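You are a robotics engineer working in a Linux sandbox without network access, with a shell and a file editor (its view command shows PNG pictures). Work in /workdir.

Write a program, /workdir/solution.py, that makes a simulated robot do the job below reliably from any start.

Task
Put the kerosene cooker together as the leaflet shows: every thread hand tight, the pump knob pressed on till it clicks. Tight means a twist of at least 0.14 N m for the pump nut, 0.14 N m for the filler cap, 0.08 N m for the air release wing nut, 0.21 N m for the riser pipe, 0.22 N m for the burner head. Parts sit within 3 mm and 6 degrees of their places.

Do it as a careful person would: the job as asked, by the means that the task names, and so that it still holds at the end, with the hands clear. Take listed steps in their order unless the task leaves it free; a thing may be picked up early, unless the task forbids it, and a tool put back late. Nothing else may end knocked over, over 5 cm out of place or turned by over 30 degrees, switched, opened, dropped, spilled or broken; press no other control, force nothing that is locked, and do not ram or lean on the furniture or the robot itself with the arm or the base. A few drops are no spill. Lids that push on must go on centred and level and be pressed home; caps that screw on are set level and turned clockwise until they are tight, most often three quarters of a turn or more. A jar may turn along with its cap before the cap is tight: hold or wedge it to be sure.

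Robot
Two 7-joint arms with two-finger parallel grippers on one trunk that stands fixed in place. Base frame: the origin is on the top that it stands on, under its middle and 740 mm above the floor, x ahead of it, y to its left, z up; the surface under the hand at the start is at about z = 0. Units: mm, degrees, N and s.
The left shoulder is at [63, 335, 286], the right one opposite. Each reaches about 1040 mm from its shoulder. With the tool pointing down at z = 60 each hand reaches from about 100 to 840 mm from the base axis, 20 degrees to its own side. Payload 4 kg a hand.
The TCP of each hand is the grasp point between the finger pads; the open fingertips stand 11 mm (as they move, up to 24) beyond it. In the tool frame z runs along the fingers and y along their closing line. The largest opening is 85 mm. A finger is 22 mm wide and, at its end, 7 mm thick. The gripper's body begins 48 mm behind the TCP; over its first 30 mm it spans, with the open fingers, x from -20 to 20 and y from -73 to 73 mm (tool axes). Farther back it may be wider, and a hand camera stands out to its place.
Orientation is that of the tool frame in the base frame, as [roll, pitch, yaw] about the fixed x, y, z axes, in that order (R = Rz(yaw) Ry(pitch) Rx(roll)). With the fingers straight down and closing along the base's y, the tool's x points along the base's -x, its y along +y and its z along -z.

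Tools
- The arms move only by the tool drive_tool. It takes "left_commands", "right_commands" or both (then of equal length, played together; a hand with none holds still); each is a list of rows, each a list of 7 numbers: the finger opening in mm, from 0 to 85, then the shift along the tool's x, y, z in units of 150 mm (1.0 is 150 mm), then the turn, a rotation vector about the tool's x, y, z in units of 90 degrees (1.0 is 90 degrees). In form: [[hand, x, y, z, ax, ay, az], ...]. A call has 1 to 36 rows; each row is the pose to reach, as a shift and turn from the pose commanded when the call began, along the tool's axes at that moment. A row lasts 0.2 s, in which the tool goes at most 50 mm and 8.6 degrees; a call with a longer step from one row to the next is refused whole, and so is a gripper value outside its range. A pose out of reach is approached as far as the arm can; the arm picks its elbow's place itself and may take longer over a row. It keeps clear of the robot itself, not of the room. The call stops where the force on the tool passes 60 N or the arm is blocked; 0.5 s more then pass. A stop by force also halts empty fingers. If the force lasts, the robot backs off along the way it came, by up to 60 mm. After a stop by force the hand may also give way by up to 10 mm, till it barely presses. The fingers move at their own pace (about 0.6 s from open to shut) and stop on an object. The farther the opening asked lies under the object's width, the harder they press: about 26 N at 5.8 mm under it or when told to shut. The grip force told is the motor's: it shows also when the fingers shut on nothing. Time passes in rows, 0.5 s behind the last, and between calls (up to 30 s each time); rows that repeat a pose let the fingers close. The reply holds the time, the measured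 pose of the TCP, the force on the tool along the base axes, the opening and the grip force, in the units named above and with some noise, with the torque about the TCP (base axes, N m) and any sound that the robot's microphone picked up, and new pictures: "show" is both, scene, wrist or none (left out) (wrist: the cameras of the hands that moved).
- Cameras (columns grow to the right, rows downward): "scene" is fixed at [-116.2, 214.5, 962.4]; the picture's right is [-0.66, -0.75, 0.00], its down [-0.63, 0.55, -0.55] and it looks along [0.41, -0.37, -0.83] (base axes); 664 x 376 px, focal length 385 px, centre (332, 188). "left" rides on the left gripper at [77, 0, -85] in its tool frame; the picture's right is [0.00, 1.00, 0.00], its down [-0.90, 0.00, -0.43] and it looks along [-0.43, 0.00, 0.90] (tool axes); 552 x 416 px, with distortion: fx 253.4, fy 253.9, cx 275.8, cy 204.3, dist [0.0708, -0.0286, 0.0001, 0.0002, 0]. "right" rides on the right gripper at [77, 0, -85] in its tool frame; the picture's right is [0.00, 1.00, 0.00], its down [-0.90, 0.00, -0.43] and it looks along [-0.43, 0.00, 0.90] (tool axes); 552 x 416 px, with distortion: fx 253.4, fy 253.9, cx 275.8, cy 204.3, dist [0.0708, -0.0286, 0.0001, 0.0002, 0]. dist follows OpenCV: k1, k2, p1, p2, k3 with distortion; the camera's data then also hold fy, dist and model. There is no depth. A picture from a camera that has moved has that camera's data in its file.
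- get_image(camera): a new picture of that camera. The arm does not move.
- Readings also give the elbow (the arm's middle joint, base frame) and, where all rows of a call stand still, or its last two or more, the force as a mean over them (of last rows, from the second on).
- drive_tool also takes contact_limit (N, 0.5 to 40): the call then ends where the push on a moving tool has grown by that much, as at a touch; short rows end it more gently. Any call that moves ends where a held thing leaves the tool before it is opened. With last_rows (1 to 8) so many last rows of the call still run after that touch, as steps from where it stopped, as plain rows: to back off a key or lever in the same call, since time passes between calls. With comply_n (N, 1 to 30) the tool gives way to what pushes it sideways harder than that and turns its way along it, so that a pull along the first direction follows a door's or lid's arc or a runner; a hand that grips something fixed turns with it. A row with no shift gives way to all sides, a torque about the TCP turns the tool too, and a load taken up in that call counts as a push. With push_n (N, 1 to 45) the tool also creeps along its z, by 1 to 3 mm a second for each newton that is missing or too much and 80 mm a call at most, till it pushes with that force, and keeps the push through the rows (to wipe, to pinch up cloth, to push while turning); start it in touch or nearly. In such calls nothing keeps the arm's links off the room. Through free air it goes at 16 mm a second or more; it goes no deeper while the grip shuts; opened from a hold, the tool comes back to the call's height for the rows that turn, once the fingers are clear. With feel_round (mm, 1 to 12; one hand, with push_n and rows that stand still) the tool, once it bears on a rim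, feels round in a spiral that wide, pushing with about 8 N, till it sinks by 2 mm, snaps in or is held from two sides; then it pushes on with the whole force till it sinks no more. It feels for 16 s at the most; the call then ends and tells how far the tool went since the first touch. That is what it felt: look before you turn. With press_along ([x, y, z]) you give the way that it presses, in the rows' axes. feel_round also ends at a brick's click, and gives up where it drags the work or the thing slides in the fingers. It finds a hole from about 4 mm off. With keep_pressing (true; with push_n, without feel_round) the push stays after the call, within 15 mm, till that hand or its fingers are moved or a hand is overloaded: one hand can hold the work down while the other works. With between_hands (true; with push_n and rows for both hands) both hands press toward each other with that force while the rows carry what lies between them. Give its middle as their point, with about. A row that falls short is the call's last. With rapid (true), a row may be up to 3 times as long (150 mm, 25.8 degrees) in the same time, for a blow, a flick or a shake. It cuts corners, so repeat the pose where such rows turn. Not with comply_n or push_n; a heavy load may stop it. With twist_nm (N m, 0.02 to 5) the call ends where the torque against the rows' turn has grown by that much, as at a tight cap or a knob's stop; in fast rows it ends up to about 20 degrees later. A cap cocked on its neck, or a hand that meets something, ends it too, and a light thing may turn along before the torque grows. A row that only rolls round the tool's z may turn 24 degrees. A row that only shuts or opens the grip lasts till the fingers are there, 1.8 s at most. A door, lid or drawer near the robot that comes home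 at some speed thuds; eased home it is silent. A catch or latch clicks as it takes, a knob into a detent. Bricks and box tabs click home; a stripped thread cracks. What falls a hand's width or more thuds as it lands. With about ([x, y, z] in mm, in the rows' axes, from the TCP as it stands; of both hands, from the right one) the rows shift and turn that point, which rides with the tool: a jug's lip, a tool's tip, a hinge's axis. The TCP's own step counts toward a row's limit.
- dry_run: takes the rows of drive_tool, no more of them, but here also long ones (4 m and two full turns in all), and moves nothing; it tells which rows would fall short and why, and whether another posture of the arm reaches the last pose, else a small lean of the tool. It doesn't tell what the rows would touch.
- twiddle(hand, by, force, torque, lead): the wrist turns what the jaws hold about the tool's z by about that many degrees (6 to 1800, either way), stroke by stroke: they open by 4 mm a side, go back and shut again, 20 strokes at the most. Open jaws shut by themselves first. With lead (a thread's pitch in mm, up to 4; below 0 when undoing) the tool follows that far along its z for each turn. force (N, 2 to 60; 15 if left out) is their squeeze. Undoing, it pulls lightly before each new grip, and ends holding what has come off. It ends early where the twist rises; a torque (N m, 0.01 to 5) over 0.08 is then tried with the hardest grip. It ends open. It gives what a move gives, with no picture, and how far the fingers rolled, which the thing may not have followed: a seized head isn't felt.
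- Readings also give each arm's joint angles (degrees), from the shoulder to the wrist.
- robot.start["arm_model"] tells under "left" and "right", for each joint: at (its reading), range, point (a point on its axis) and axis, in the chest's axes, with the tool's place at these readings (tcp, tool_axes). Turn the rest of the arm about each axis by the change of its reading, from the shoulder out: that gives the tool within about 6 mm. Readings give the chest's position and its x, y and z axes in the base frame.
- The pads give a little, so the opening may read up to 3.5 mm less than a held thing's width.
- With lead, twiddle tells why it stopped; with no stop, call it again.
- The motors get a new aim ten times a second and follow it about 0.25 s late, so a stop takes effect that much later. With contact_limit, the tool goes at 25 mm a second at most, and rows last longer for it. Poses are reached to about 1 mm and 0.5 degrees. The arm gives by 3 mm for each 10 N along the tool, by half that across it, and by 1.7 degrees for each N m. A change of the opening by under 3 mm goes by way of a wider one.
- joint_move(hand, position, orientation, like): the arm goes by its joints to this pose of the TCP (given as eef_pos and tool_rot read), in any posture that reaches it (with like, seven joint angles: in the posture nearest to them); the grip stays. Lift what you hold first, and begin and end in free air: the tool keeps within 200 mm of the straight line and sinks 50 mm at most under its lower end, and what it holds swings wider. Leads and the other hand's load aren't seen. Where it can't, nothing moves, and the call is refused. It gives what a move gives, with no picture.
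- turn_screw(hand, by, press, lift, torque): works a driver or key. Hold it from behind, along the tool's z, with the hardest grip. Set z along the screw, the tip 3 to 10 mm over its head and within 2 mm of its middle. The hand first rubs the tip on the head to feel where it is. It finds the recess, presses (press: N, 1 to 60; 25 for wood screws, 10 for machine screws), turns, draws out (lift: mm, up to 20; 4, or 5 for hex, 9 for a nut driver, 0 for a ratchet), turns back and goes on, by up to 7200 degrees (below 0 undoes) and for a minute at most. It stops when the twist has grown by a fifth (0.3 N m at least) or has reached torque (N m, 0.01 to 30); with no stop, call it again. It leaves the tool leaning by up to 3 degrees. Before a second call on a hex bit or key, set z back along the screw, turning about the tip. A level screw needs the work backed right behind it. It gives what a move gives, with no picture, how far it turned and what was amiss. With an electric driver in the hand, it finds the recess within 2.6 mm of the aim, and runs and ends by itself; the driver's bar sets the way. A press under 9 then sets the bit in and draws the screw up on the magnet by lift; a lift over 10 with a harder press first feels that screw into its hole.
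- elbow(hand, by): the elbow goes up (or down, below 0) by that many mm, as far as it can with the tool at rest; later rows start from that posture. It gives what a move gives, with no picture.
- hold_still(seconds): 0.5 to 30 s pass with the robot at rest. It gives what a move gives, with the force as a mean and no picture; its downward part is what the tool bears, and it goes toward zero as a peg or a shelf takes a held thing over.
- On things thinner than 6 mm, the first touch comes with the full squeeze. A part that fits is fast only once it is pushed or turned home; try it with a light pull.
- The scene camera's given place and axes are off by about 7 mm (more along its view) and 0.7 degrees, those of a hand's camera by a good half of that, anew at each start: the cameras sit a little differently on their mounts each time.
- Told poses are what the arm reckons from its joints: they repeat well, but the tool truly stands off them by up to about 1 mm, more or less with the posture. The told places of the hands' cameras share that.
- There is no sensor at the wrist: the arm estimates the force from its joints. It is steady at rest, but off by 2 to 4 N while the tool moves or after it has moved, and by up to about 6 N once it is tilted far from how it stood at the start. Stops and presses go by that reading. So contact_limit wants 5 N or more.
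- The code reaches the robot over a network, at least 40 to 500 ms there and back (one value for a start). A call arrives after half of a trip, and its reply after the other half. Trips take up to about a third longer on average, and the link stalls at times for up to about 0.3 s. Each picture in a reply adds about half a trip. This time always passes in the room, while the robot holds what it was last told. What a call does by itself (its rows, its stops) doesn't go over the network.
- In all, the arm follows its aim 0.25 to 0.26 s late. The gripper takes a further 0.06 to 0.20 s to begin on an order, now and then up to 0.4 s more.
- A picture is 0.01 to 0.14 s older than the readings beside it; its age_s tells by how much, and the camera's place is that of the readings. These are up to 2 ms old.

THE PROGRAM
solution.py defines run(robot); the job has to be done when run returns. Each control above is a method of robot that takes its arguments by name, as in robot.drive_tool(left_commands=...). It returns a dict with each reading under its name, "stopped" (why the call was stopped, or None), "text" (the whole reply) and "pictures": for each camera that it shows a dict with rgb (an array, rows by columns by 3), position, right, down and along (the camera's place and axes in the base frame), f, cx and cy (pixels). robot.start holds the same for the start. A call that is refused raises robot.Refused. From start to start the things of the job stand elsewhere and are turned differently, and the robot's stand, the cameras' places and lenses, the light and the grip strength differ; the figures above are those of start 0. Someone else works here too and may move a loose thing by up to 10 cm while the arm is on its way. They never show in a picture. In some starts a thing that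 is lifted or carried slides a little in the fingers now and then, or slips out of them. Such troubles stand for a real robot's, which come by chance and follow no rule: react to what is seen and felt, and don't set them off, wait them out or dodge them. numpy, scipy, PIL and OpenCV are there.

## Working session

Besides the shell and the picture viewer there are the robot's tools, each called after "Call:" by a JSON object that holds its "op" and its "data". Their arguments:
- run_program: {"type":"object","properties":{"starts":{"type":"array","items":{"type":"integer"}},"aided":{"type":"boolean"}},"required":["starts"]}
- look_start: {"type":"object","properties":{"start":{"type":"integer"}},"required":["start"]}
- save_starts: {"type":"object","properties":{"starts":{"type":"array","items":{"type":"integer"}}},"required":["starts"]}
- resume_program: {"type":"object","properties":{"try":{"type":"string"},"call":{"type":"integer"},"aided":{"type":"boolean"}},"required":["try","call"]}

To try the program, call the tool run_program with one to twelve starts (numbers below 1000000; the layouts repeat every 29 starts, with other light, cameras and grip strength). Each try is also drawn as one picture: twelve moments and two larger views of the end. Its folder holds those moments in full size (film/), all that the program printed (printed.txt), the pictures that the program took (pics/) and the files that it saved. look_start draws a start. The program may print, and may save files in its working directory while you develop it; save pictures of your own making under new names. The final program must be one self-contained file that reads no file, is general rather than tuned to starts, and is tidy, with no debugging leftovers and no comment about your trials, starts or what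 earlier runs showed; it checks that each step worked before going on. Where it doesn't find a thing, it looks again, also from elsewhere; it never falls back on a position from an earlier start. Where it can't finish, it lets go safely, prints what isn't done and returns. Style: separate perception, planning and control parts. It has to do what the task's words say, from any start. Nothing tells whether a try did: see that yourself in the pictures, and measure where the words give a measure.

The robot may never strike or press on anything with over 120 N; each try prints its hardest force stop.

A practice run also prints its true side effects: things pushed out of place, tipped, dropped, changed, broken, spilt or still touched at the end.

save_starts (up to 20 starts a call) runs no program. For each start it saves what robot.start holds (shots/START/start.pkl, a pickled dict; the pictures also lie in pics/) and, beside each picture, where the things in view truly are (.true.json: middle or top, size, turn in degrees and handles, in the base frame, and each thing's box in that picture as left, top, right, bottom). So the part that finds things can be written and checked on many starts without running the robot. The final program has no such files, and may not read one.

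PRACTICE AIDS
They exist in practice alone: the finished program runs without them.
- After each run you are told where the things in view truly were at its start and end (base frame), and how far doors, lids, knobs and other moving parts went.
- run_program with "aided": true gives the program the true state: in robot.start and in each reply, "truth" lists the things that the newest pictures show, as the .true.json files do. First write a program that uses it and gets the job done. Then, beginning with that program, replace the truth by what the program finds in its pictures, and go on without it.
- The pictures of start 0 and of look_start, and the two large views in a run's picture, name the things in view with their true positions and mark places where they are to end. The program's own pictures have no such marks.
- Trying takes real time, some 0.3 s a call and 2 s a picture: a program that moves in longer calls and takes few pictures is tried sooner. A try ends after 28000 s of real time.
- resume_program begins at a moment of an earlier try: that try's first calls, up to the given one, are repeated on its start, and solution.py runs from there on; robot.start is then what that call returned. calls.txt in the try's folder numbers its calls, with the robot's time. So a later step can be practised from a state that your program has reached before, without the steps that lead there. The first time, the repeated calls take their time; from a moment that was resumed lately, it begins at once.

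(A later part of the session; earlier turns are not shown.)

```bash
cd /workdir/src; cat e_find.py
```

```text
SURE, LIKELY, FAIR, DOUBTFUL, MISSING = 0.52, 0.4, 0.33, 0.25, 0.13     # grades of a thing's quality


def likeness(colours, colour):
    """How well colours fit one that glare may wash out or shade deepen, from 0 to 1."""
    tint = np.array(colour[:2])
    depth = np.clip(colours[..., :2] @ tint / (tint @ tint), 0.55, 1.35)
    off = np.linalg.norm(colours[..., :2] - depth[..., None] * tint, axis=-1) / (0.08 + 0.11 * np.linalg.norm(tint))
    return np.exp(-0.5 * off ** 2 - 0.5 * ((colours[..., 2] - colour[2]) / 0.65) ** 2)


class Chart:
    """Pictures laid out on the table around a point, as seen from above."""

    def __init__(self, views, middle, radius, step=3.0):
        self.views, self.step = views, step
        count = len(span(radius, step))
        self.cells = (lattice(span(radius, step), span(radius, step), [0]) + [*middle[:2], 0]).reshape(count, count, 3)

    def layers(self, height):
        """For each view: the rows and columns that it covers, their colours, and which of them it shows well."""
        for view in self.views:
            steep = np.linalg.norm(self.cells[..., :2] - view.eye[:2], axis=-1) < 1.25 * (view.eye[2] - height)
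            if steep.sum() > 100:
                window = ndimage.find_objects(steep.astype(int))[0]
                pixels = view.project(self.cells[window] + height * Z)
                yield window, sample(view.colour, pixels), steep[window] & view.shows(pixels)

    def blend(self, height, measure):
        """The mean of a measure over the views, in which the lower values count more: what one view hides, another shows."""
        total, weight = np.zeros((2, *self.cells.shape[:2]), np.float32)
        for window, colours, shown in self.layers(height):
            total[window] += shown * np.sqrt(measure(colours, shown))
            weight[window] += shown
        return (total / (weight + 0.15)) ** 2

    def oddness(self, colours, shown):
        """How much each cell differs from its surroundings."""
        filled = np.where(shown[..., None], colours, colours[tuple(ndimage.distance_transform_edt(~shown, return_indices=True)[1])])
        around = cv2.medianBlur(np.uint8(np.clip(filled * 80 + 128, 0, 255)), 2 * int(42 / self.step) + 1)
        return contrast(colours, (around - 127.5) / 80, (0.16, 0.16, 0.4))

    def peaks(self, score, apart, least):
        tops = np.argwhere((score == ndimage.maximum_filter(score, int(2 * apart / self.step))) & (score > least))
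        return [(score[tuple(top)], self.cells[tuple(top)]) for top in tops]

    def outline_poses(self, kind, height, period):
        """The two poses in which the outline of a large thing best covers its colour, and nothing else of that colour."""
        alike = self.blend(height, lambda colours, _: likeness(colours, kind.colour))
        half, found = int((kind.radius + 25) / self.step), []
        for spin in np.arange(0, period, 5):
            pose = turn(Z, spin)
            inside = np.zeros((2 * half + 1,) * 2, np.uint8)
            inside[tuple(np.round(carry(pose, kind.points)[:, :2] / self.step).astype(int).T + half)] = 1
            inside = cv2.morphologyEx(inside, cv2.MORPH_CLOSE, disc(2))
            rim = cv2.dilate(inside, disc(int(18 / self.step))) - inside
            score = cv2.filter2D(alike, -1, np.float32(inside / inside.sum() - 0.7 * rim / rim.sum()), borderType=cv2.BORDER_CONSTANT)
            found += [(value, shift(*cell) @ pose) for value, cell in self.peaks(score, 60, 0.5 * score.max() + 0.01)]
        poses = []
        for _, pose in sorted(found, key=lambda entry: -entry[0]):
            if all(flat_distance(carry(pose, kind.middle), carry(other, kind.middle)) > 60 for other in poses):
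                poses.append(pose)
        return poses[:2]


def floor_under(points, scenery):
    """The height of the table, or of the board, under each point."""
    floor = np.zeros(len(points))
    for thing in scenery:
        if thing.kind is BOARD:
            floor[BOARD.solids[0].distance(carry(inverse(thing.pose), points) * [1, 1, 0] + Z) < 0] = BOARD.height
    return floor


def settled(kind, pose, scenery):
    """The pose raised or lowered until the thing touches the table or the board."""
    points = carry(pose, kind.points)
    return shift(z=(floor_under(points, scenery) - points[:, 2]).max()) @ pose


def lies_flat(thing, scenery):
    """Whether a thing is so low that only fingertips that touch the ground can catch it."""
    return (thing.points[:, 2] - floor_under(thing.points, scenery)).max() < 5


def blockers(view, kind, pose, scenery):
    """The bodies that may stand between a camera and a thing."""
    sight = beads([carry(pose, kind.middle), view.eye], 15)
    return [thing.body for thing in scenery if thing.kind not in (BOARD, STAND)
            and np.linalg.norm(sight - thing.middle, axis=1).min() < thing.kind.radius + kind.radius]


def best_views(views, kind, pose, scenery, count):
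    """The views that show most of a thing, favouring near ones and different directions."""
    points, worth = carry(pose, kind.hull[::max(1, len(kind.hull) // 24)]), {}
    for view in views:
        seen = view.shows(view.project(points)) & (carry(inverse(view.pose), points)[:, 2] > 30)
        if seen.mean() > 0.4:
            seen &= ~hidden(points, view.eye, blockers(view, kind, pose, scenery))
            worth[view] = seen.mean() ** 2 / np.linalg.norm(view.eye - points.mean(0))
    chosen = []
    while worth and len(chosen) < count:
        chosen.append(max(worth, key=worth.get))
        worth = {view: value * min(1.0, 0.6 + angle_between(view.eye - points.mean(0), chosen[-1].eye - points.mean(0)) / 60)
                 for view, value in worth.items() if view is not chosen[-1] and value > 0.3 * worth[chosen[-1]]}
    return chosen


def slide_to_edges(views, kind, pose, reach, scenery):
    """The pose shifted along the table to where its edges fit best, and how well they do."""
    pixel = max(np.linalg.norm(view.eye - pose[:3, 3]) / view.focal[0] for view in views)
    step = max(1.5 * pixel, reach / 14)
    trials = shifted(pose, lattice(span(reach, step), span(reach, step), [0]))
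    spacing = max(3.0, kind.radius / pixel / 8)
    sums, counts = zip(*(edge_match(view, kind.solids, pose, trials, blockers(view, kind, pose, scenery), spacing) for view in views))
    match = sum(sums) / (sum(counts) + 10)
    if kind.polished:
        match += 0.5 * np.mean([sheen_match(view, kind, pose, trials) for view in views], axis=0)
    return trials[np.argmax(match)], match.max()


def colour_match(views, kind, pose, scenery):
    """The share of a thing's visible surface that has its colour."""
    every = max(1, len(kind.skin[0]) // 250)
    points, normals = carry(pose, kind.skin[0][::every]), kind.skin[1][::every] @ pose[:3, :3].T
    total = weight = 0.0
    for view in views:
        facing, pixels = (unit(view.eye - points) * normals).sum(1), view.project(points)
        rgb = sample(view.rgb, pixels)
        seen = (facing > 0.3) & view.shows(pixels) & (rgb.min(1) < 235)
        seen[seen] = ~hidden((points + 0.3 * normals)[seen], view.eye, [(kind.solids, pose), *blockers(view, kind, pose, scenery)])
        glaring = rgb[seen].max(1) > 245
        total += facing[seen] @ np.maximum(likeness(sample(view.colour, pixels[seen]), kind.colour), 0.35 * glaring)
        weight += facing[seen].sum()
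    return (total + 1) / (weight + 4)


def refine(views, kind, pose, scenery, slack, sigmas=(2.5, 1.5, 1.0, 0.8), pivot=None):
    """Fit a thing's pose to the pictures; `slack` gives its freedom along and about the base's axes."""
    centre = shift(*carry(pose, kind.middle if pivot is None else pivot))
    front = {view: blockers(view, kind, pose, scenery) for view in views}

    def moved(values):
        return centre @ nudge(values) @ inverse(centre) @ pose

    fit = fit_edges(lambda values: [(view, kind.solids, moved(values), front[view]) for view in views], np.zeros(6), slack, sigmas)
    return moved(fit.values), fit


def appraise(views, kind, pose, scenery, slack, **options):
    """The thing at its fitted pose; its quality joins what its edges and its colour say, and whether it could lie there."""
    pose, fit = refine(views, kind, pose, scenery, slack, **options)
    if kind.polished:
        colour = np.clip(0.2 + 1.35 * np.mean([sheen_match(view, kind, pose, pose[None])[0] for view in views]), 0.2, 1.15)
    else:
        colour = min(1.0, 0.35 + 1.3 * colour_match(views, kind, pose, scenery))
    sunk = np.mean(floor_under(carry(pose, kind.hull), scenery) > carry(pose, kind.hull)[:, 2] + 5) if kind in SMALL_PARTS else 0
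    return Thing(kind, pose, colour * fit.support * fit.count / (fit.count + 15) * (0.75 if sunk > 0.1 else 1), fit.count)


def board_edge(kind, spot, scenery):
    """The share of the ground around a part that is board, and the direction in which that lies."""
    reach = np.linalg.norm(kind.hull[kind.hull[:, 2] < 1, :2], axis=1).max() + 8
    ring = np.array([bearing(side) for side in range(0, 360, 6)])
    raised = floor_under(spot + reach * ring, scenery) > 0
    return raised.mean(), unit(ring[raised].sum(0))


def level_poses(kind, spot, scenery):
    """The ways in which a part may stand at a spot, upright or upside down."""
    share, _ = board_edge(kind, spot, scenery)
    floors = [0.0] * bool(share < 1) + [BOARD.height] * bool(share > 0)
    if kind is WASHER and share > 0:
        floors.append(BOARD.height + STAND.height)
    spins = np.arange(0, kind.period, 20) if kind.period else [0]
    return [shift(*spot[:2], floor + kind.middle[2]) @ turn(Z, spin) @ turn(X, tilt) @ shift(*-kind.middle)
            for tilt in kind.rests if tilt in (0, 180) for spin in spins for floor in floors]


def odd_poses(kind, spot, scenery):
    """The ways in which a part may lie on its side at a spot, or lean on the board's edge."""
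    ways = [turn(Z, spin) @ turn(X, tilt) for tilt in kind.rests if tilt not in (0, 180)
            for spin in np.linspace(0, 360, int(1.1 * kind.radius), endpoint=False)]
    share, uphill = board_edge(kind, spot, scenery)
    if 0 < share < 0.65:
        ways += [turn(np.cross(uphill, Z), tilt) for tilt in (11, 18, 26)]
    return [settled(kind, shift(*spot[:2]) @ axes @ shift(*-kind.middle), scenery) for axes in ways]


def identify(views, kind, spot, scenery, level):
    """The best account of a small part near a spot, standing level or not; None if there is none."""
    views = best_views(views, kind, settled(kind, shift(*spot[:2]), scenery), scenery, 4)
    poses = (level_poses if level else odd_poses)(kind, spot * [1, 1, 0], scenery) if views else []
    reach = 14 + kind.radius * (0.45 if level else 0.1)
    trials = sorted((slide_to_edges(views, kind, pose, reach, scenery) for pose in poses), key=lambda trial: -trial[1])
    slack = [3, 3, 0.3, 0.01, 0.01, 12] if level else [3, 3, 1.5, 6, 6, 12]
    return likeliest(appraise(views, kind, pose, scenery, slack) for pose, match in trials[:3] if match > max(0.1, 0.75 * trials[0][1]))


def credible(thing):
    """Whether the pictures show a thing well enough; thin rods show few edges."""
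    return thing.quality > (DOUBTFUL if thing.kind in RODS else FAIR)


def likeliest(things):
    return max(filter(None, things), key=lambda thing: thing.evidence, default=None)


def find_large(views, chart, kind, scenery):
    """The likeliest pose of a large thing that stands level on the table, or None."""
    height, spins = {TANK: (55, span(180, 6)), BOARD: (8, span(6, 2)), RACK: (38, span(6, 2)), PAN_SUPPORT: (4, span(45, 5))}[kind]
    things = []
    for pose in chart.outline_poses(kind, height, 90 if kind is TANK else kind.period):
        seen = best_views(views, kind, pose, scenery, 5)
        if seen:
            pose = max((slide_to_edges(seen[:3], kind, pose @ turn(Z, spin), 18, scenery) for spin in spins), key=lambda trial: trial[1])[0]
            things.append(appraise(seen, kind, pose, scenery, [4, 4, 0.01, 0.01, 0.01, 3], sigmas=(3, 2, 1.5, 1, 0.8)))
    return max(things, key=lambda thing: thing.quality, default=None)


def standing_rod(views, kind, foot, scenery):
    """The account of a rod that stands in a hole, or None."""
    pose = shift(*foot)
    views = best_views(views, kind, pose, scenery, 4)
    if not views:
        return None
    leans = np.array([pose @ turn([*lean, 0]) for lean in lattice(span(5, 0.5), span(5, 0.5))])
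    match = sum(edge_match(view, kind.solids, pose, leans, blockers(view, kind, pose, scenery), 4)[0] for view in views)
    best = np.argmax(match * (1 - 0.03 * np.array([tilt_of(lean) for lean in leans])))
    return appraise(views, kind, leans[best], scenery, [1.5, 1.5, 0.3, 1, 1, 0.01], pivot=(0, 0, 0))


def find_rods(views, rack, scenery):
    """What stands in each hole of the rod holder; where the pictures don't show that, a leg may."""
    rods = []
    for foot in carry(rack.pose, RACK_HOLES):
        rod = likeliest(standing_rod(views, kind, foot, scenery) for kind in RODS)
        if rod and rod.quality > DOUBTFUL:
            rods.append(rod)
        elif not rod or rod.quality > MISSING or rod.edges < 60:
            rods.append(Thing(LEG, shift(*foot), 0.0))
    return rods


class RodSighting:
    """Where in space the views agree on something slender of a rod's colour."""

    def __init__(self, views, kind):
        self.kind, self.maps = kind, {}
        for view in views:
            around = (cv2.medianBlur(np.uint8(np.clip(view.colour * 80 + 128, 0, 255)), 41) - 127.5) / 80
            self.maps[view] = np.float32(likeness(view.colour, kind.colour) * contrast(view.colour, around, (0.16, 0.16, 0.4)) * (view.open > 0))

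    def agreement(self, points):
        total, weight = np.zeros((2, *points.shape[:-1]))
        for view, image in self.maps.items():
            steep = np.linalg.norm(points[..., :2] - view.eye[:2], axis=-1) < 2 * (view.eye[2] - points[..., 2])
            pixels = view.project(points[steep])
            total[steep] += np.sqrt(sample(image, pixels))
            weight[steep] += view.shows(pixels)
        return (total / (weight + 0.7)) ** 2

    def seeds(self, is_wanted):
        """Points on lines of sight to the colour, each where the other views bear it out best."""
        found = []
        for view, image in self.maps.items():
            tops = np.argwhere((image == cv2.dilate(image, disc(4))) & (image > 0.3))
            tops = tops[np.argsort(-image[tuple(tops.T)])[:200], ::-1]
            rays = np.stack([view.on_plane(tops, height) for height in np.arange(3, min(self.kind.height + 40, view.eye[2] - 30), 3)], 1)
            found.append(rays[np.arange(len(rays)), self.agreement(rays).argmax(1)])
        points = np.concatenate(found)
        points = points[is_wanted(points)]
        points = points[np.argsort(-self.agreement(points))]
        return points[np.sort(np.unique(np.round(points / 8), axis=0, return_index=True)[1])[:250]]

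    def lines(self, is_wanted, count):
        """The middles and directions of the best stretches of a rod's length."""
        seeds, length = self.seeds(is_wanted), self.kind.height
        a, b = np.nonzero(np.triu(np.abs(cdist(seeds, seeds) / length - 0.65) < 0.35))
        ways = unit(seeds[b] - seeds[a])
        points = (seeds[a] + seeds[b])[:, None] / 2 + span(0.85 * length, length / 14)[:, None] * ways[:, None]
        scores = np.where(points[..., 2] < -3, -1, self.agreement(points) * is_wanted(points))
        scores = ndimage.uniform_filter1d(scores, 15, axis=1, mode="constant")
        for _ in range(count):
            if scores.max(initial=0) > 0.08:
                best = np.unravel_index(np.argmax(scores), scores.shape)
                scores[np.linalg.norm(points - points[best], axis=-1) < 0.3 * length] = 0
                yield points[best], ways[best[0]]


def find_stray_rod(views, kind, middle, radius, scenery):
    """The likeliest pose of a rod that stands, lies or leans within a radius of a point, other than the known ones; or None."""
    known = cKDTree(np.concatenate([thing.points for thing in scenery if thing.kind not in (BOARD, RACK) and thing.quality > 0]))

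    def is_wanted(points):
        return (np.linalg.norm(points[..., :2] - middle[:2], axis=-1) < radius) & (known.query(points, distance_upper_bound=6)[0] > 6)

    things = []
    for (centre, way), end in itertools.product(RodSighting(views, kind).lines(is_wanted, 3), (1, -1)):
        pose = shift(*centre) @ turn(Z, heading(end * way)) @ turn(Y, angle_between(end * way, Z)) @ shift(*-kind.middle)
        seen = best_views(views, kind, pose, scenery, 4)
        if seen and tilt_of(pose) < 150:
            pose = refine(seen, kind, pose, scenery, [3] * 6, (4, 2.5, 1.5))[0]
            things.append(appraise(seen, kind, slide_along(seen, kind, pose, scenery), scenery, [2] * 6))
    return likeliest(things)


def slide_along(views, kind, pose, scenery):
    """The pose of a rod, shifted along its axis to where its ends fit best."""
    trials = shifted(pose, np.outer(span(0.15 * kind.height, 1), pose[:3, 2]))
    return trials[np.argmax(sum(edge_match(view, kind.solids, pose, trials, blockers(view, kind, pose, scenery), 1.5)[0] for view in views))]


def find_small(views, chart, kinds, scenery, is_open, mirages):
    """Match small parts to the places where something of their colour stands out from the table or the board.

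    A match counts for less far from the parts board, and where a mirage of its kind was seen before."""
    def plausibility(kind, spot):
        astray = min((flat_distance(spot, thing.middle) for thing in scenery if thing.kind is BOARD), default=0)
        doubts = sum(mirage.kind is kind and flat_distance(mirage.middle, spot) < 35 for mirage in mirages)
        return 0.7 ** (doubts + np.clip((astray - 400) / 250, 0, 1))

    def account(kind, spot, level):
        thing = identify(views, kind, spot, scenery, level)
        if thing:
            thing.quality *= plausibility(kind, thing.middle)
        return thing

    def blurred(height, measure, size):
        return cv2.GaussianBlur(chart.blend(height, measure), (0, 0), size / chart.step)

    odd, untried = {height: blurred(height, chart.oddness, 7) for height in (10, 24)}, {}
    for kind in kinds:
        alike = {height: blurred(height, lambda colours, _: likeness(colours, kind.colour), 5) for height in odd}
        peaks = chart.peaks(np.maximum(*(odd[height] * alike[height] for height in odd)), 20, 0.03)
        spots = [cell for _, cell in sorted(peaks, key=lambda peak: -peak[0] * plausibility(kind, peak[1]) ** 2) if is_open(cell)]
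        untried[kind] = {True: spots, False: spots}
    found, offers = [], []
    for level, count, least in ((True, 7, SURE), (False, 5, SURE), (True, 20, LIKELY), (False, 8, DOUBTFUL)):
        for kind in kinds:
            if all(thing.kind is not kind for thing in found):
                free = [spot for spot in untried[kind][level]
                        if all(flat_distance(spot, thing.middle) > 0.6 * thing.kind.radius + 8 for thing in found)]
                offers += [account(kind, spot, level) for spot in free[:count]]
                untried[kind][level] = free[count:]
        for offer in sorted(filter(None, offers), key=lambda thing: -thing.quality):
            if offer.quality > least and not any(offer.kind is thing.kind or overlap(offer, thing) for thing in found):
                found.append(offer)
    return found


def overlap(a, b):
    """Whether two small things are too near each other for both to be real."""
    return flat_distance(a.middle, b.middle) < 0.5 * (a.kind.radius + b.kind.radius)


def stand_under(thing, scenery):
    """The little stand that a washer lies on, if it does and that isn't known yet."""
    is_raised = thing.kind is WASHER and BOARD.height + 4 < thing.pose[2, 3] < 2 * BOARD.height + 4
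    if not is_raised or any(other.kind is STAND and overlap(other, thing) for other in scenery):
        return []
    return [Thing(STAND, pose_of((*thing.middle[:2], BOARD.height), board.pose[:3, :3])) for board in scenery if board.kind is BOARD]


def find_again(views, thing, scenery):
    """The account that near views give of a part at the place where it is thought to be, or None."""
    kind, pose = thing.kind, thing.pose
    if kind in RODS and tilt_of(pose) < 30:
        return standing_rod(views, kind, pose[:3, 3], scenery)
    slack = [3, 3, 0.3, 0.01, 0.01, 5] if thing.is_level or kind is PAN_SUPPORT else [3, 3, 1.5, 4, 4, 5]
    same, rival = appraise(views, kind, slide_to_edges(views, kind, pose, 10, scenery)[0], scenery, slack), None
    if kind in SMALL_PARTS:
        rival = identify(views, kind, thing.middle, scenery, True)
        if not thing.is_level or likeliest([same, rival]).quality < SURE + 0.1 or 0 < board_edge(kind, thing.middle, scenery)[0] < 1:
            rival = likeliest([rival, identify(views, kind, thing.middle, scenery, False)])
    return rival if rival and rival.evidence > same.evidence * (1 + 0.7 * np.clip(thing.quality - LIKELY, 0, 0.35)) else same


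def follow_up(view, thing, scenery):
    """The part as a new near view shows it, along with the earlier ones unless it was moved since; None if it is gone."""
    views = (*thing.views[-3:], view)
    seen = find_again(views, thing, scenery)
    if seen and thing.views:
        latest = appraise([view], thing.kind, seen.pose, scenery, [0.5, 0.5, 0.3, 0.01, 0.01, 0.01]).quality
        alone = find_again([view], thing, scenery) if latest < LIKELY else None
        if latest < MISSING or alone and alone.quality > max(LIKELY, 1.8 * latest):
            seen, views = alone, (view,)
    unmoved = bool(seen) and np.linalg.norm(seen.middle - thing.middle) < 4
    if not seen or seen.quality < LIKELY - unmoved * (0.05 + 0.1 * thing.quality):
        return None
    return Thing(seen.kind, seen.pose, max(seen.quality, unmoved * thing.quality), seen.edges, views)


def find_in_hand(view, kind, held, scenery):
    """The account of a part between the pads, in the tool's frame: as it was, slid downward, or turned."""
    def appraised(trials, slack):
        pose = trials[np.argmax(edge_match(view, kind.solids, view.tool @ held, view.tool @ trials, (), 3)[0])]
        fit = fit_edges(lambda v: [(view, kind.solids, view.tool @ nudge(v) @ pose, front)], np.zeros(6), slack, (2, 1.2, 0.8, 0.8), swell=0.3)
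        return Thing(kind, nudge(fit.values) @ pose, fit.support, fit.count)

    front, down = blockers(view, kind, view.tool @ held, scenery), unit(-view.tool[2, :3] * [1, 0, 1])
    lean, pitch = 0.15 if kind.radius > 38 else 0.01, min(2.5, 100 / kind.radius)
    pivots = lattice(span(6, 1), np.arange(-8, 17), span(8 * pitch, pitch))
    steady = appraised(held[None], [0.3, 0.3, 0.3, lean, lean, lean])
    slid = appraised(shifted(held, np.outer(np.arange(0 if kind in RODS else -3, 16, 0.5), down)), [0.2, 0.3, 0.8, lean, lean, lean])
    turned = appraised(np.array([shift(x, 0, z) @ turn(Y, angle) @ held for x, z, angle in pivots]), [1, 0.3, 1, lean, 1, lean])
    chance = 1 / math.sqrt(steady.edges + 1)
    handicaps = {steady: 0.02 if kind is LEG else 0, slid: 0 if kind is LEG else 0.5 * chance, turned: 0.2 if kind in RODS else 1.2 * chance}
    return max(handicaps, key=lambda thing: thing.quality - handicaps[thing])


def find_cooker(view, tank, parts, others):
    """The account of the tank, near its last pose; `parts` are on it, each as (kind, pose on the tank)."""
    def moved(start, values):
        return start @ shift(*values[:3]) @ turn(Z, values[3])

    def appraised(start):
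        def scene(values):
            bodies = [(kind.solids, moved(start, values) @ place) for kind, place in [(TANK, np.eye(4)), *parts]]
            return [(view, *body, others + bodies[:k] + bodies[k + 1:]) for k, body in enumerate(bodies)]

        fit = fit_edges(scene, np.zeros(4), [2, 2, 0.2, 1.5], spacing=3.5)
        return Thing(TANK, moved(start, fit.values), fit.support, fit.count)

    tank = shift(z=-tank[2, 3]) @ tank
    found = appraised(tank)
    for reach, turns in ((14, span(12, 2)), (110, span(45, 5))):
        if found.quality < LIKELY:
            spots = lattice(span(reach - 14, 28), span(reach - 14, 28), [0])
            trials = [slide_to_edges([view], TANK, shift(*spot) @ tank @ turn(Z, spin), 14, []) for spot in spots for spin in turns]
            found = max(found, appraised(max(trials, key=lambda trial: trial[1])[0]), key=lambda thing: thing.quality)
    return found


def find_on_cooker(views, kind, seat, scenery):
    """The account of a part that should be on its seat, where it may stand too high or be turned."""
    def matches_at(pose):
        trials = shifted(pose, lattice([0], [0], np.arange(17.0)))
        sums, counts = zip(*(edge_match(view, kind.solids, pose, trials, blockers(view, kind, seat, scenery), 3) for view in views))
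        return sum(sums) / (sum(counts) + 10)

    turned = [seat @ turn(Z, spin) for spin in (span(90, 10) if kind.period == 180 else [0])]
    matches = np.array([matches_at(pose) for pose in turned])
    spin, lift = np.unravel_index(np.argmax(matches), matches.shape)
    home, high = (appraise(views, kind, pose, scenery, [0.7, 0.7, 1, 1, 1, 4], pivot=(0, 0, 0))
                  for pose in (turned[np.argmax(matches[:, :2].max(1))], shift(z=lift) @ turned[spin]))
    return high if high.quality > 1.15 * home.quality + 0.03 else home
```

```bash
cd /workdir/src; cat m_bench.py j_survey.py g_room.py
```

```text
# =============================================================================
# Control: getting about, and keeping track of where things are
# =============================================================================

class Bench:
    """Both arms in their room."""

    AHEAD = np.array([400.0, 0.0, 0.0])     # where the search for the work begins

    def __init__(self, robot):
        self.arms = [Arm(robot, side) for side in ("left", "right")]
        self.room = Room([arm.linkage.foot for arm in self.arms])
        self.cameras, self.tank, self.fitted, self.mirages = [], None, {}, []

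    def arm_of(self, linkage):
        return next(arm for arm in self.arms if arm.linkage is linkage)

    def partner(self, arm):
        return next(other for other in self.arms if other is not arm)

    def route(self, arm, goal):
        return plan_route(self.room, arm.linkage, arm.posture, goal, arm.opening, arm.cargo, self.partner(arm).outline)

    def park(self, arm, busy):
        """Move an arm aside if that brings it clearly farther from some points."""
        def crowding(joints):
            return np.sum(np.maximum(0, 1 - cdist(skeleton(arm.linkage, joints)[0][14:], busy).min(1) / 330) ** 2)

        arm.lift_elbow()
        outward, now = np.sign(arm.linkage.foot[1]), crowding(arm.joints)
        poses = [hand_down(arm.linkage.foot + out * bearing(outward * side) + CRUISE * Z, outward * side)
                 for out in (300, 420) for side in range(-45, 106, 15)]
        goals = [goal for goal in (posture(arm.linkage, pose) for pose in poses) if goal and self.is_free(arm, goal)
                 and crowding(goal.joints) < 0.7 * now - 0.1]
        for goal in sorted(goals, key=lambda goal: crowding(goal.joints) + abs(goal.joints[0] - arm.joints[0]) / 300)[:6]:
            route = self.route(arm, goal)
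            if not route.blocked and route.trespass < 10:
                return arm.follow(route)

    def travel(self, arm, pose, daring=True):
        """Bring a tool to a pose, with the other arm out of the way; only a daring move may graze what no picture showed."""
        goal = posture(arm.linkage, pose)
        if goal is None:
            raise Setback(f"the {arm.side} arm can't reach the place")
        arm.lift_elbow()
        way = np.linspace(arm.joints, goal.joints, 5)
        self.park(self.partner(arm), np.concatenate([skeleton(arm.linkage, joints)[0][14:] for joints in way]))
        route = self.route(arm, goal)
        if route.blocked or route.trespass > 10 and not daring:
            raise Setback(f"the {arm.side} arm has no free way")
        arm.follow(route)

    def is_free(self, arm, goal):
        """Whether a posture is known to be clear of everything but the other arm, which can make way."""
        column = beads([self.partner(arm).linkage.foot, self.partner(arm).linkage.foot + 600 * Z])
        return (self.room.trespass(carry(goal.pose, hand_points(85.0)) - 10 * Z) == 0 and self.room.clearance(goal.pose, 85.0) > 15
                and robot_gap(arm.linkage, goal.joints, 85.0, column) > 10)

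    def look(self, arm):
        view = arm.look().mask_fingers()
        self.room.carve(view)
        self.room.refresh()
        return view

    def view_from(self, arm, pose):
        """A picture from a pose, or None if the hand can't get there safely."""
        goal = posture(arm.linkage, pose)
        if goal is None or not self.is_free(arm, goal):
            return None
        try:
            self.travel(arm, pose, daring=False)
            if arm.opening < 85:
                arm.grip(85)
            return self.look(arm)
        except Setback:
            return None

    def explore(self, coverage, middle, radius, count, thorough=False):
        """Take up to so many pictures of the table around a point, each from where it adds most."""
        views = []
        for _ in range(count):
            for linkage, pose in coverage.ranked(middle, radius, thorough):
                view = self.view_from(self.arm_of(linkage), pose)
                if view:
                    coverage.add(view, linkage)
                    views.append(view)
                    break
            else:
                break
        return views

    def first_views(self, arm):
        """Look around on the spot, and learn from the pictures how the camera sits and how it sees the table."""
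        roll, views = turn(Z, -60 * np.sign(arm.joints[6] * arm.linkage.signs[6])), []
        for opening in (85, 45, 12):
            arm.drive(straight_line(arm.aim, arm.aim @ roll, 1) if views else [], opening)
            views.append(arm.look())
        calibrate_on_pads(views)
        arm.lens.learn_table([view.mask_fingers() for view in views])
        for view in views:
            self.room.carve(view)
        self.room.refresh()
        self.cameras.append((arm.linkage, views[0]))
        return views

    def views_around(self, point, height, arms=None):
        """Pictures of a point from up to three sides, each taken only when it is asked for."""
        def effort(arm):
            return abs(flat_distance(arm.linkage.foot, point) - 450) + 0.4 * flat_distance(arm.aim[:3, 3], point)

        sides = []
        for arm, rise in itertools.product(arms or sorted(self.arms, key=effort), (0, 90)):
            out = (point - arm.linkage.foot) * [1, 1, 0]
            stand = arm.linkage.foot + unit(out) * np.clip(np.linalg.norm(out), 260, 640) + (height + rise) * Z
            rolls = sorted((-120, 0, 120), key=lambda roll: abs(roll + arm.joints[6] * arm.linkage.signs[6]))
            for side in heading(out) + np.array(rolls) if flat_distance(stand, point) < 130 else ():
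                view = all(abs(wrapped(side - other)) > 65 for other in sides) and self.view_from(arm, hand_down(stand, side))
                if view:
                    sides.append(side)
                    yield view

    def tank_views(self, arm):
        """Look at the tank from all around, and correct the camera's mount by it."""
        views = list(self.views_around(self.tank.middle, 175, [arm]))
        if len(views) > 1:
            self.tank.pose = calibrate_on_tank(views, self.tank.pose, self.room.apart_from(self.tank))
        return views

    def survey(self):
        """Find the tank and everything that belongs to it."""
        views = [view for arm in self.arms for view in self.first_views(arm)]
        coverage = Coverage(self.room, self.cameras, views)
        for radius in (450, 600, 800):
            views += self.explore(coverage, self.AHEAD, radius, 5)
            self.tank = find_large(views, Chart(views, self.AHEAD, radius + 150, 5.0), TANK, [])
            if self.tank and self.tank.quality > LIKELY:
                break
        else:
            raise Impasse("the tank is nowhere to be seen")
        self.room.add(self.tank)
        views += self.explore(coverage, self.tank.middle, 600, 12)
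        self.list_large(views, (BOARD, RACK, PAN_SUPPORT), self.tank.middle, 750)
        for arm in self.arms:
            views += self.tank_views(arm)
        self.list_large(views, (BOARD, RACK, PAN_SUPPORT), self.tank.middle, 750)
        self.list_small(views, SMALL_PARTS, self.tank.middle, 630)
        for thing in sorted(self.loose(*SMALL_PARTS), key=lambda thing: -thing.quality):
            self.settle(views, thing.kind, self.tank.middle, 630)

    def loose(self, *kinds):
        return [thing for thing in self.room.things if thing.kind in kinds and thing not in self.fitted]

    def list_large(self, views, kinds, middle, radius):
        """Find some large things anew around a point, and the rods with their holder."""
        chart = Chart(views, middle, radius, 5.0)
        for kind in kinds:
            stale = self.loose(kind) + [rod for rod in self.loose(*RODS) if kind is RACK and tilt_of(rod.pose) < 30]
            scenery = [thing for thing in self.room.things if thing not in stale]
            found = find_large(views, chart, kind, scenery)
            if found and found.quality > np.clip(0.8 * max((thing.quality for thing in stale), default=0), DOUBTFUL, LIKELY):
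                self.room.remove(*stale)
                self.room.add(found, *(find_rods(views, found, scenery + [found]) if kind is RACK else ()))

    def list_small(self, views, kinds, middle, radius):
        """Find some small parts anew around a point."""
        self.room.remove(*self.loose(*kinds))
        for thing in find_small(views, Chart(views, middle, radius), kinds, self.room.things, self.room.open_ground(), self.mirages):
            self.room.add(thing, *stand_under(thing, self.room.things))

    def likeliest_loose(self, kind):
        return max(self.loose(kind), key=lambda thing: thing.quality, default=None)

    def replace(self, thing, seen):
        """Put a new account of a part in the place of the old; without one, the old was a mirage."""
        self.room.remove(thing)
        if seen:
            self.room.add(seen, *stand_under(seen, self.room.things))
        else:
            self.mirages.append(thing)
        return seen

    def scrutinise(self, thing):
        """Look at a doubtful part from near by; tell it if it proves real."""
        views, seen = (), thing
        for view in self.views_around(thing.middle, 130):
            views += (view,)
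            seen = find_again(views, thing, self.room.apart_from(thing))
            if seen.quality > SURE and seen.is_level or len(views) > 1 and not 0.2 < seen.quality < SURE:
                break
        return self.replace(thing, Thing(seen.kind, seen.pose, seen.quality, seen.edges, views) if credible(seen) else None)

    def settle(self, views, kind, middle, radius):
        """The small part that was listed from some pictures; if a near look refutes it, the next best takes its place."""
        for _ in range(3):
            thing = self.likeliest_loose(kind)
            if not thing or thing.quality > SURE and thing.is_level or self.scrutinise(thing):
                return self.likeliest_loose(kind)
            self.list_small(views, [kind], middle, radius)
        return None

    def recognise(self, views, kind, middle, radius):
        """The part of a kind that pictures around a point show, or None."""
        if kind in SMALL_PARTS:
            self.list_small(views, [kind], middle, radius)
            return self.settle(views, kind, middle, radius)
        self.list_large(views, [RACK if kind in RODS else kind], middle, radius + RACK.radius)
        lying = kind in RODS and find_lying_rod(views, Chart(views, middle, radius + kind.radius), kind, self.room.things)
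        if lying and lying.quality > LIKELY:
            self.room.remove(*(rod for rod in self.loose(kind) if overlap(rod, lying) and tilt_of(rod.pose) > 30))
            self.room.add(lying)
            return lying
        found = self.likeliest_loose(kind)
        return found if found and credible(found) and flat_distance(found.middle, middle) < radius + kind.radius else None

    def search(self, kind, spot=None):
        """Look for a part around the spot where it was lost, if there is one, and then all over the table."""
        coverage, views, stages = Coverage(self.room, self.cameras, []), [], [(self.tank.middle, 650, 12), (self.tank.middle, 800, 8)]
        if spot is not None:
            views, stages = list(itertools.islice(self.views_around(spot, 210), 2)), [(spot, 150, 0), (spot, 330, 5), *stages]
        for middle, radius, count in stages:
            views += self.explore(coverage, middle, radius, count, thorough=True)
            found = views and self.recognise(views, kind, middle, radius)
            if found:
                return found
        raise Impasse(f"the {kind.name} is nowhere to be seen")

    def confirm(self, arm, thing):
        """The part as it shows from a hand that is closing in on it."""
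        seen = self.replace(thing, follow_up(self.look(arm), thing, self.room.apart_from(thing)))
        if not seen:
            raise Setback("it isn't where it was seen", thing.middle)
        return seen

    def count_as_fitted(self, thing):
        self.fitted[thing] = inverse(self.tank.pose) @ thing.pose
        self.room.remove(thing)
        self.room.add(thing)

    def sight_cooker(self, view, in_front):
        """Bring the pose of the tank and of all that is on it up to date."""
        found = find_cooker(view, self.tank.pose, [(thing.kind, place) for thing, place in self.fitted.items()], in_front)
        if found.quality < DOUBTFUL:
            raise Setback("the cooker can't be made out")
        self.tank.pose = found.pose
        for thing, place in self.fitted.items():
            thing.pose = found.pose @ place
        self.room.refresh()
class Coverage:
    """Chooses where to take the next picture of the table from."""

    def __init__(self, room, cameras, views):
        """`cameras` pairs the linkage of each arm with any view that it took with open fingers."""
        self.room, self.picked = room, np.flatnonzero((np.indices(room.SHAPE) % 3 == 0).all(0))
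        self.points = np.c_[room.cells[self.picked], np.zeros(len(self.picked))]
        self.counts = sum((self.covered(view) for view in views), np.zeros(len(self.picked)))
        self.stands, self.last_used = [], None
        for linkage, view in cameras:
            trial = copy.copy(view)
            for out, side, roll in itertools.product((290, 380, 470, 560), span(110, 14), (0, -80, 80, -150, 150)):
                trial.tool = hand_down(linkage.foot + out * bearing(side) + (CRUISE - 20) * Z, side + roll)
                if linkage.solve(trial.tool) is not None:
                    self.stands.append((linkage, trial.tool, self.covered(trial)))

    def covered(self, view):
        steep = np.linalg.norm(self.points[:, :2] - view.eye[:2], axis=1) < 0.95 * view.eye[2]
        return steep & view.shows(view.project(self.points))

    def add(self, view, linkage):
        self.counts, self.last_used = self.counts + self.covered(view), linkage
        self.stands = [stand for stand in self.stands if np.abs(stand[1] - view.tool).max() > 1.5 or
                       angle_between(stand[1][:3, 0], view.tool[:3, 0]) > 5]

    def ranked(self, middle, radius, thorough):
        """The stands that add enough to what is known around a point, the best first, each as (linkage, pose).

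        Bare table needs to be seen only once, unless the search is thorough."""
        near = np.linalg.norm(self.points[:, :2] - middle[:2], axis=1) < radius
        inland = self.room.inland[self.picked]
        cluttered = thorough | (ndimage.maximum_filter(self.room.ceiling.reshape(self.room.SHAPE), 3).ravel()[self.picked] > 0)
        worth = near * np.where(self.counts == 0, inland > -120, cluttered * (inland > 0) * (self.counts < 4) * 2 / (1 + self.counts))
        gains = [worth @ covered * (1.5 if linkage is self.last_used else 1) for linkage, _, covered in self.stands]
        return [self.stands[k][:2] for k in np.argsort(gains)[::-1] if gains[k] > 20]


class Room:
    """What stands in the hands' way: the things that are known, and the space that no picture shows to be free."""

    CELL, CORNER, SHAPE = 10.0, np.array([-500.0, -1250.0]), (165, 250)
    TALL, UNSEEN = 275.0, 700.0     # the heights to allow for on the table and beyond it

    def __init__(self, feet):
        self.cells = self.CORNER + self.CELL * lattice(*map(np.arange, self.SHAPE))
        self.ceiling = np.full(len(self.cells), self.UNSEEN)
        self.sightings = np.zeros(len(self.cells), int)
        self.feet = np.array([*feet, (0, 0, 0)])
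        self.explain(self.feet, 90)
        self.things = []
        self.refresh()

    def carve(self, view):
        """Wherever a line of sight reaches the bare table, the space above that line is free."""
        near = np.flatnonzero(np.linalg.norm(self.cells - view.eye[:2], axis=1) < 750)
        for level in (250, 200, 150, 100, 60, 30, 15, 0):
            if level < view.eye[2] - 60:
                free = near[sample(view.bare, view.project(np.c_[self.cells[near], np.full(len(near), level)])) > 250]
                self.ceiling[free] = np.minimum(self.ceiling[free], level)
                self.sightings[free] += level == 0
        under_hand = np.linalg.norm(self.cells - view.tool[:2, 3], axis=1) < 135
        self.ceiling[under_hand] = np.minimum(self.ceiling[under_hand], self.TALL)

    def explain(self, points, margin):
        """Take whatever hides the table near these points to be something known."""
        self.ceiling[cKDTree(points[:, :2]).query(self.cells, distance_upper_bound=margin)[0] < margin] = 0

    def add(self, *things):
        for thing in things:
            self.things.append(thing)
            if thing.quality > LIKELY or thing.kind not in SMALL_PARTS:
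                self.explain(thing.points, 22)
        self.refresh()

    def remove(self, *things):
        self.things = [thing for thing in self.things if thing not in things]
        self.refresh()

    def apart_from(self, thing):
        return [other for other in self.things if other is not thing]

    def refresh(self, without=None):
        """Gather the obstacles anew, leaving out the thing that is being handled."""
        self.cloud = np.concatenate([[(0, 0, -100)], *(thing.points for thing in self.apart_from(without))])
        self.cloud = self.cloud[np.abs(self.cloud[:, 2]) > 2]
        self.tree = cKDTree(self.cloud)
        self.inland = np.full(len(self.cells), -1.0)    # how far each cell lies inside the outline of the table
        table = ndimage.binary_opening((self.sightings > 1).reshape(self.SHAPE), iterations=2).ravel()
        if table.any():
            sides = ConvexHull(self.cells[table]).equations
            self.inland = -(self.cells @ sides[:, :2].T + sides[:, 2]).max(1)
        heights = np.minimum(self.ceiling, np.where(self.inland > 10, self.TALL, self.UNSEEN))
        self.heights = ndimage.maximum_filter(ndimage.minimum_filter(heights.reshape(self.SHAPE), 2), 3).ravel()

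    def index(self, points):
        index = np.round((np.asarray(points)[..., :2] - self.CORNER) / self.CELL).astype(int)
        return np.ravel_multi_index(tuple(index.T), self.SHAPE, mode="clip")

    def trespass(self, points):
        """How many of the points lie in space that isn't known to be free."""
        return int((points[:, 2] < self.heights[self.index(points)]).sum())

    def gaps(self, points, most):
        """How far each point is from the known things and the table."""
        return np.minimum(self.tree.query(points, distance_upper_bound=most)[0], np.clip(points[:, 2], 0, most))

    def clearance(self, tool, width):
        """The gap between the hand and the nearest known thing, up to 20 mm."""
        local = carry(inverse(tool), self.cloud)
        local = local[(np.abs(local[:, :2]) < 120).all(1) & (local[:, 2] < 45)]
        return min([20.0] + [plate.distance(local).min() for plate in hand_solids(width) if len(local)])

    def height_around(self, point, radius):
        return self.cloud[np.linalg.norm(self.cloud[:, :2] - point[:2], axis=1) < radius, 2].max(initial=0)

    def open_ground(self):
        """A test of whether a part not yet known might lie at a spot."""
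        tall = ndimage.binary_dilation(ndimage.binary_opening(self.heights.reshape(self.SHAPE) >= 150, np.ones((9, 9)))).ravel()
        taken = cKDTree(np.concatenate([self.feet, *(thing.points for thing in self.things if thing.kind not in (BOARD, STAND)
                                                     and thing.quality > LIKELY - 0.1 * (thing.kind not in SMALL_PARTS))])[:, :2])
        return lambda spot: (self.inland[self.index(spot)] > -15 and not tall[self.index(spot)] and taken.query(spot[:2])[0] > 5
                             and cdist([spot], self.feet).min() > 42)

    def elbow_room(self):
        """How far each cell is from anything on the table, from the board's edge and from the table's."""
        floor = floor_under(np.c_[self.cells, np.zeros(len(self.cells))], self.things).reshape(self.SHAPE)
        taken = (self.heights > 0) | (self.inland < 30) | (ndimage.morphological_gradient(floor, 2) > 0).ravel()
        taken[self.index(self.cloud[self.cloud[:, 2] > BOARD.height + 1])] = True
        taken |= cdist(self.cells, self.feet[:, :2]).min(1) < 90
        return self.CELL * ndimage.distance_transform_edt(~taken.reshape(self.SHAPE)).ravel()
```

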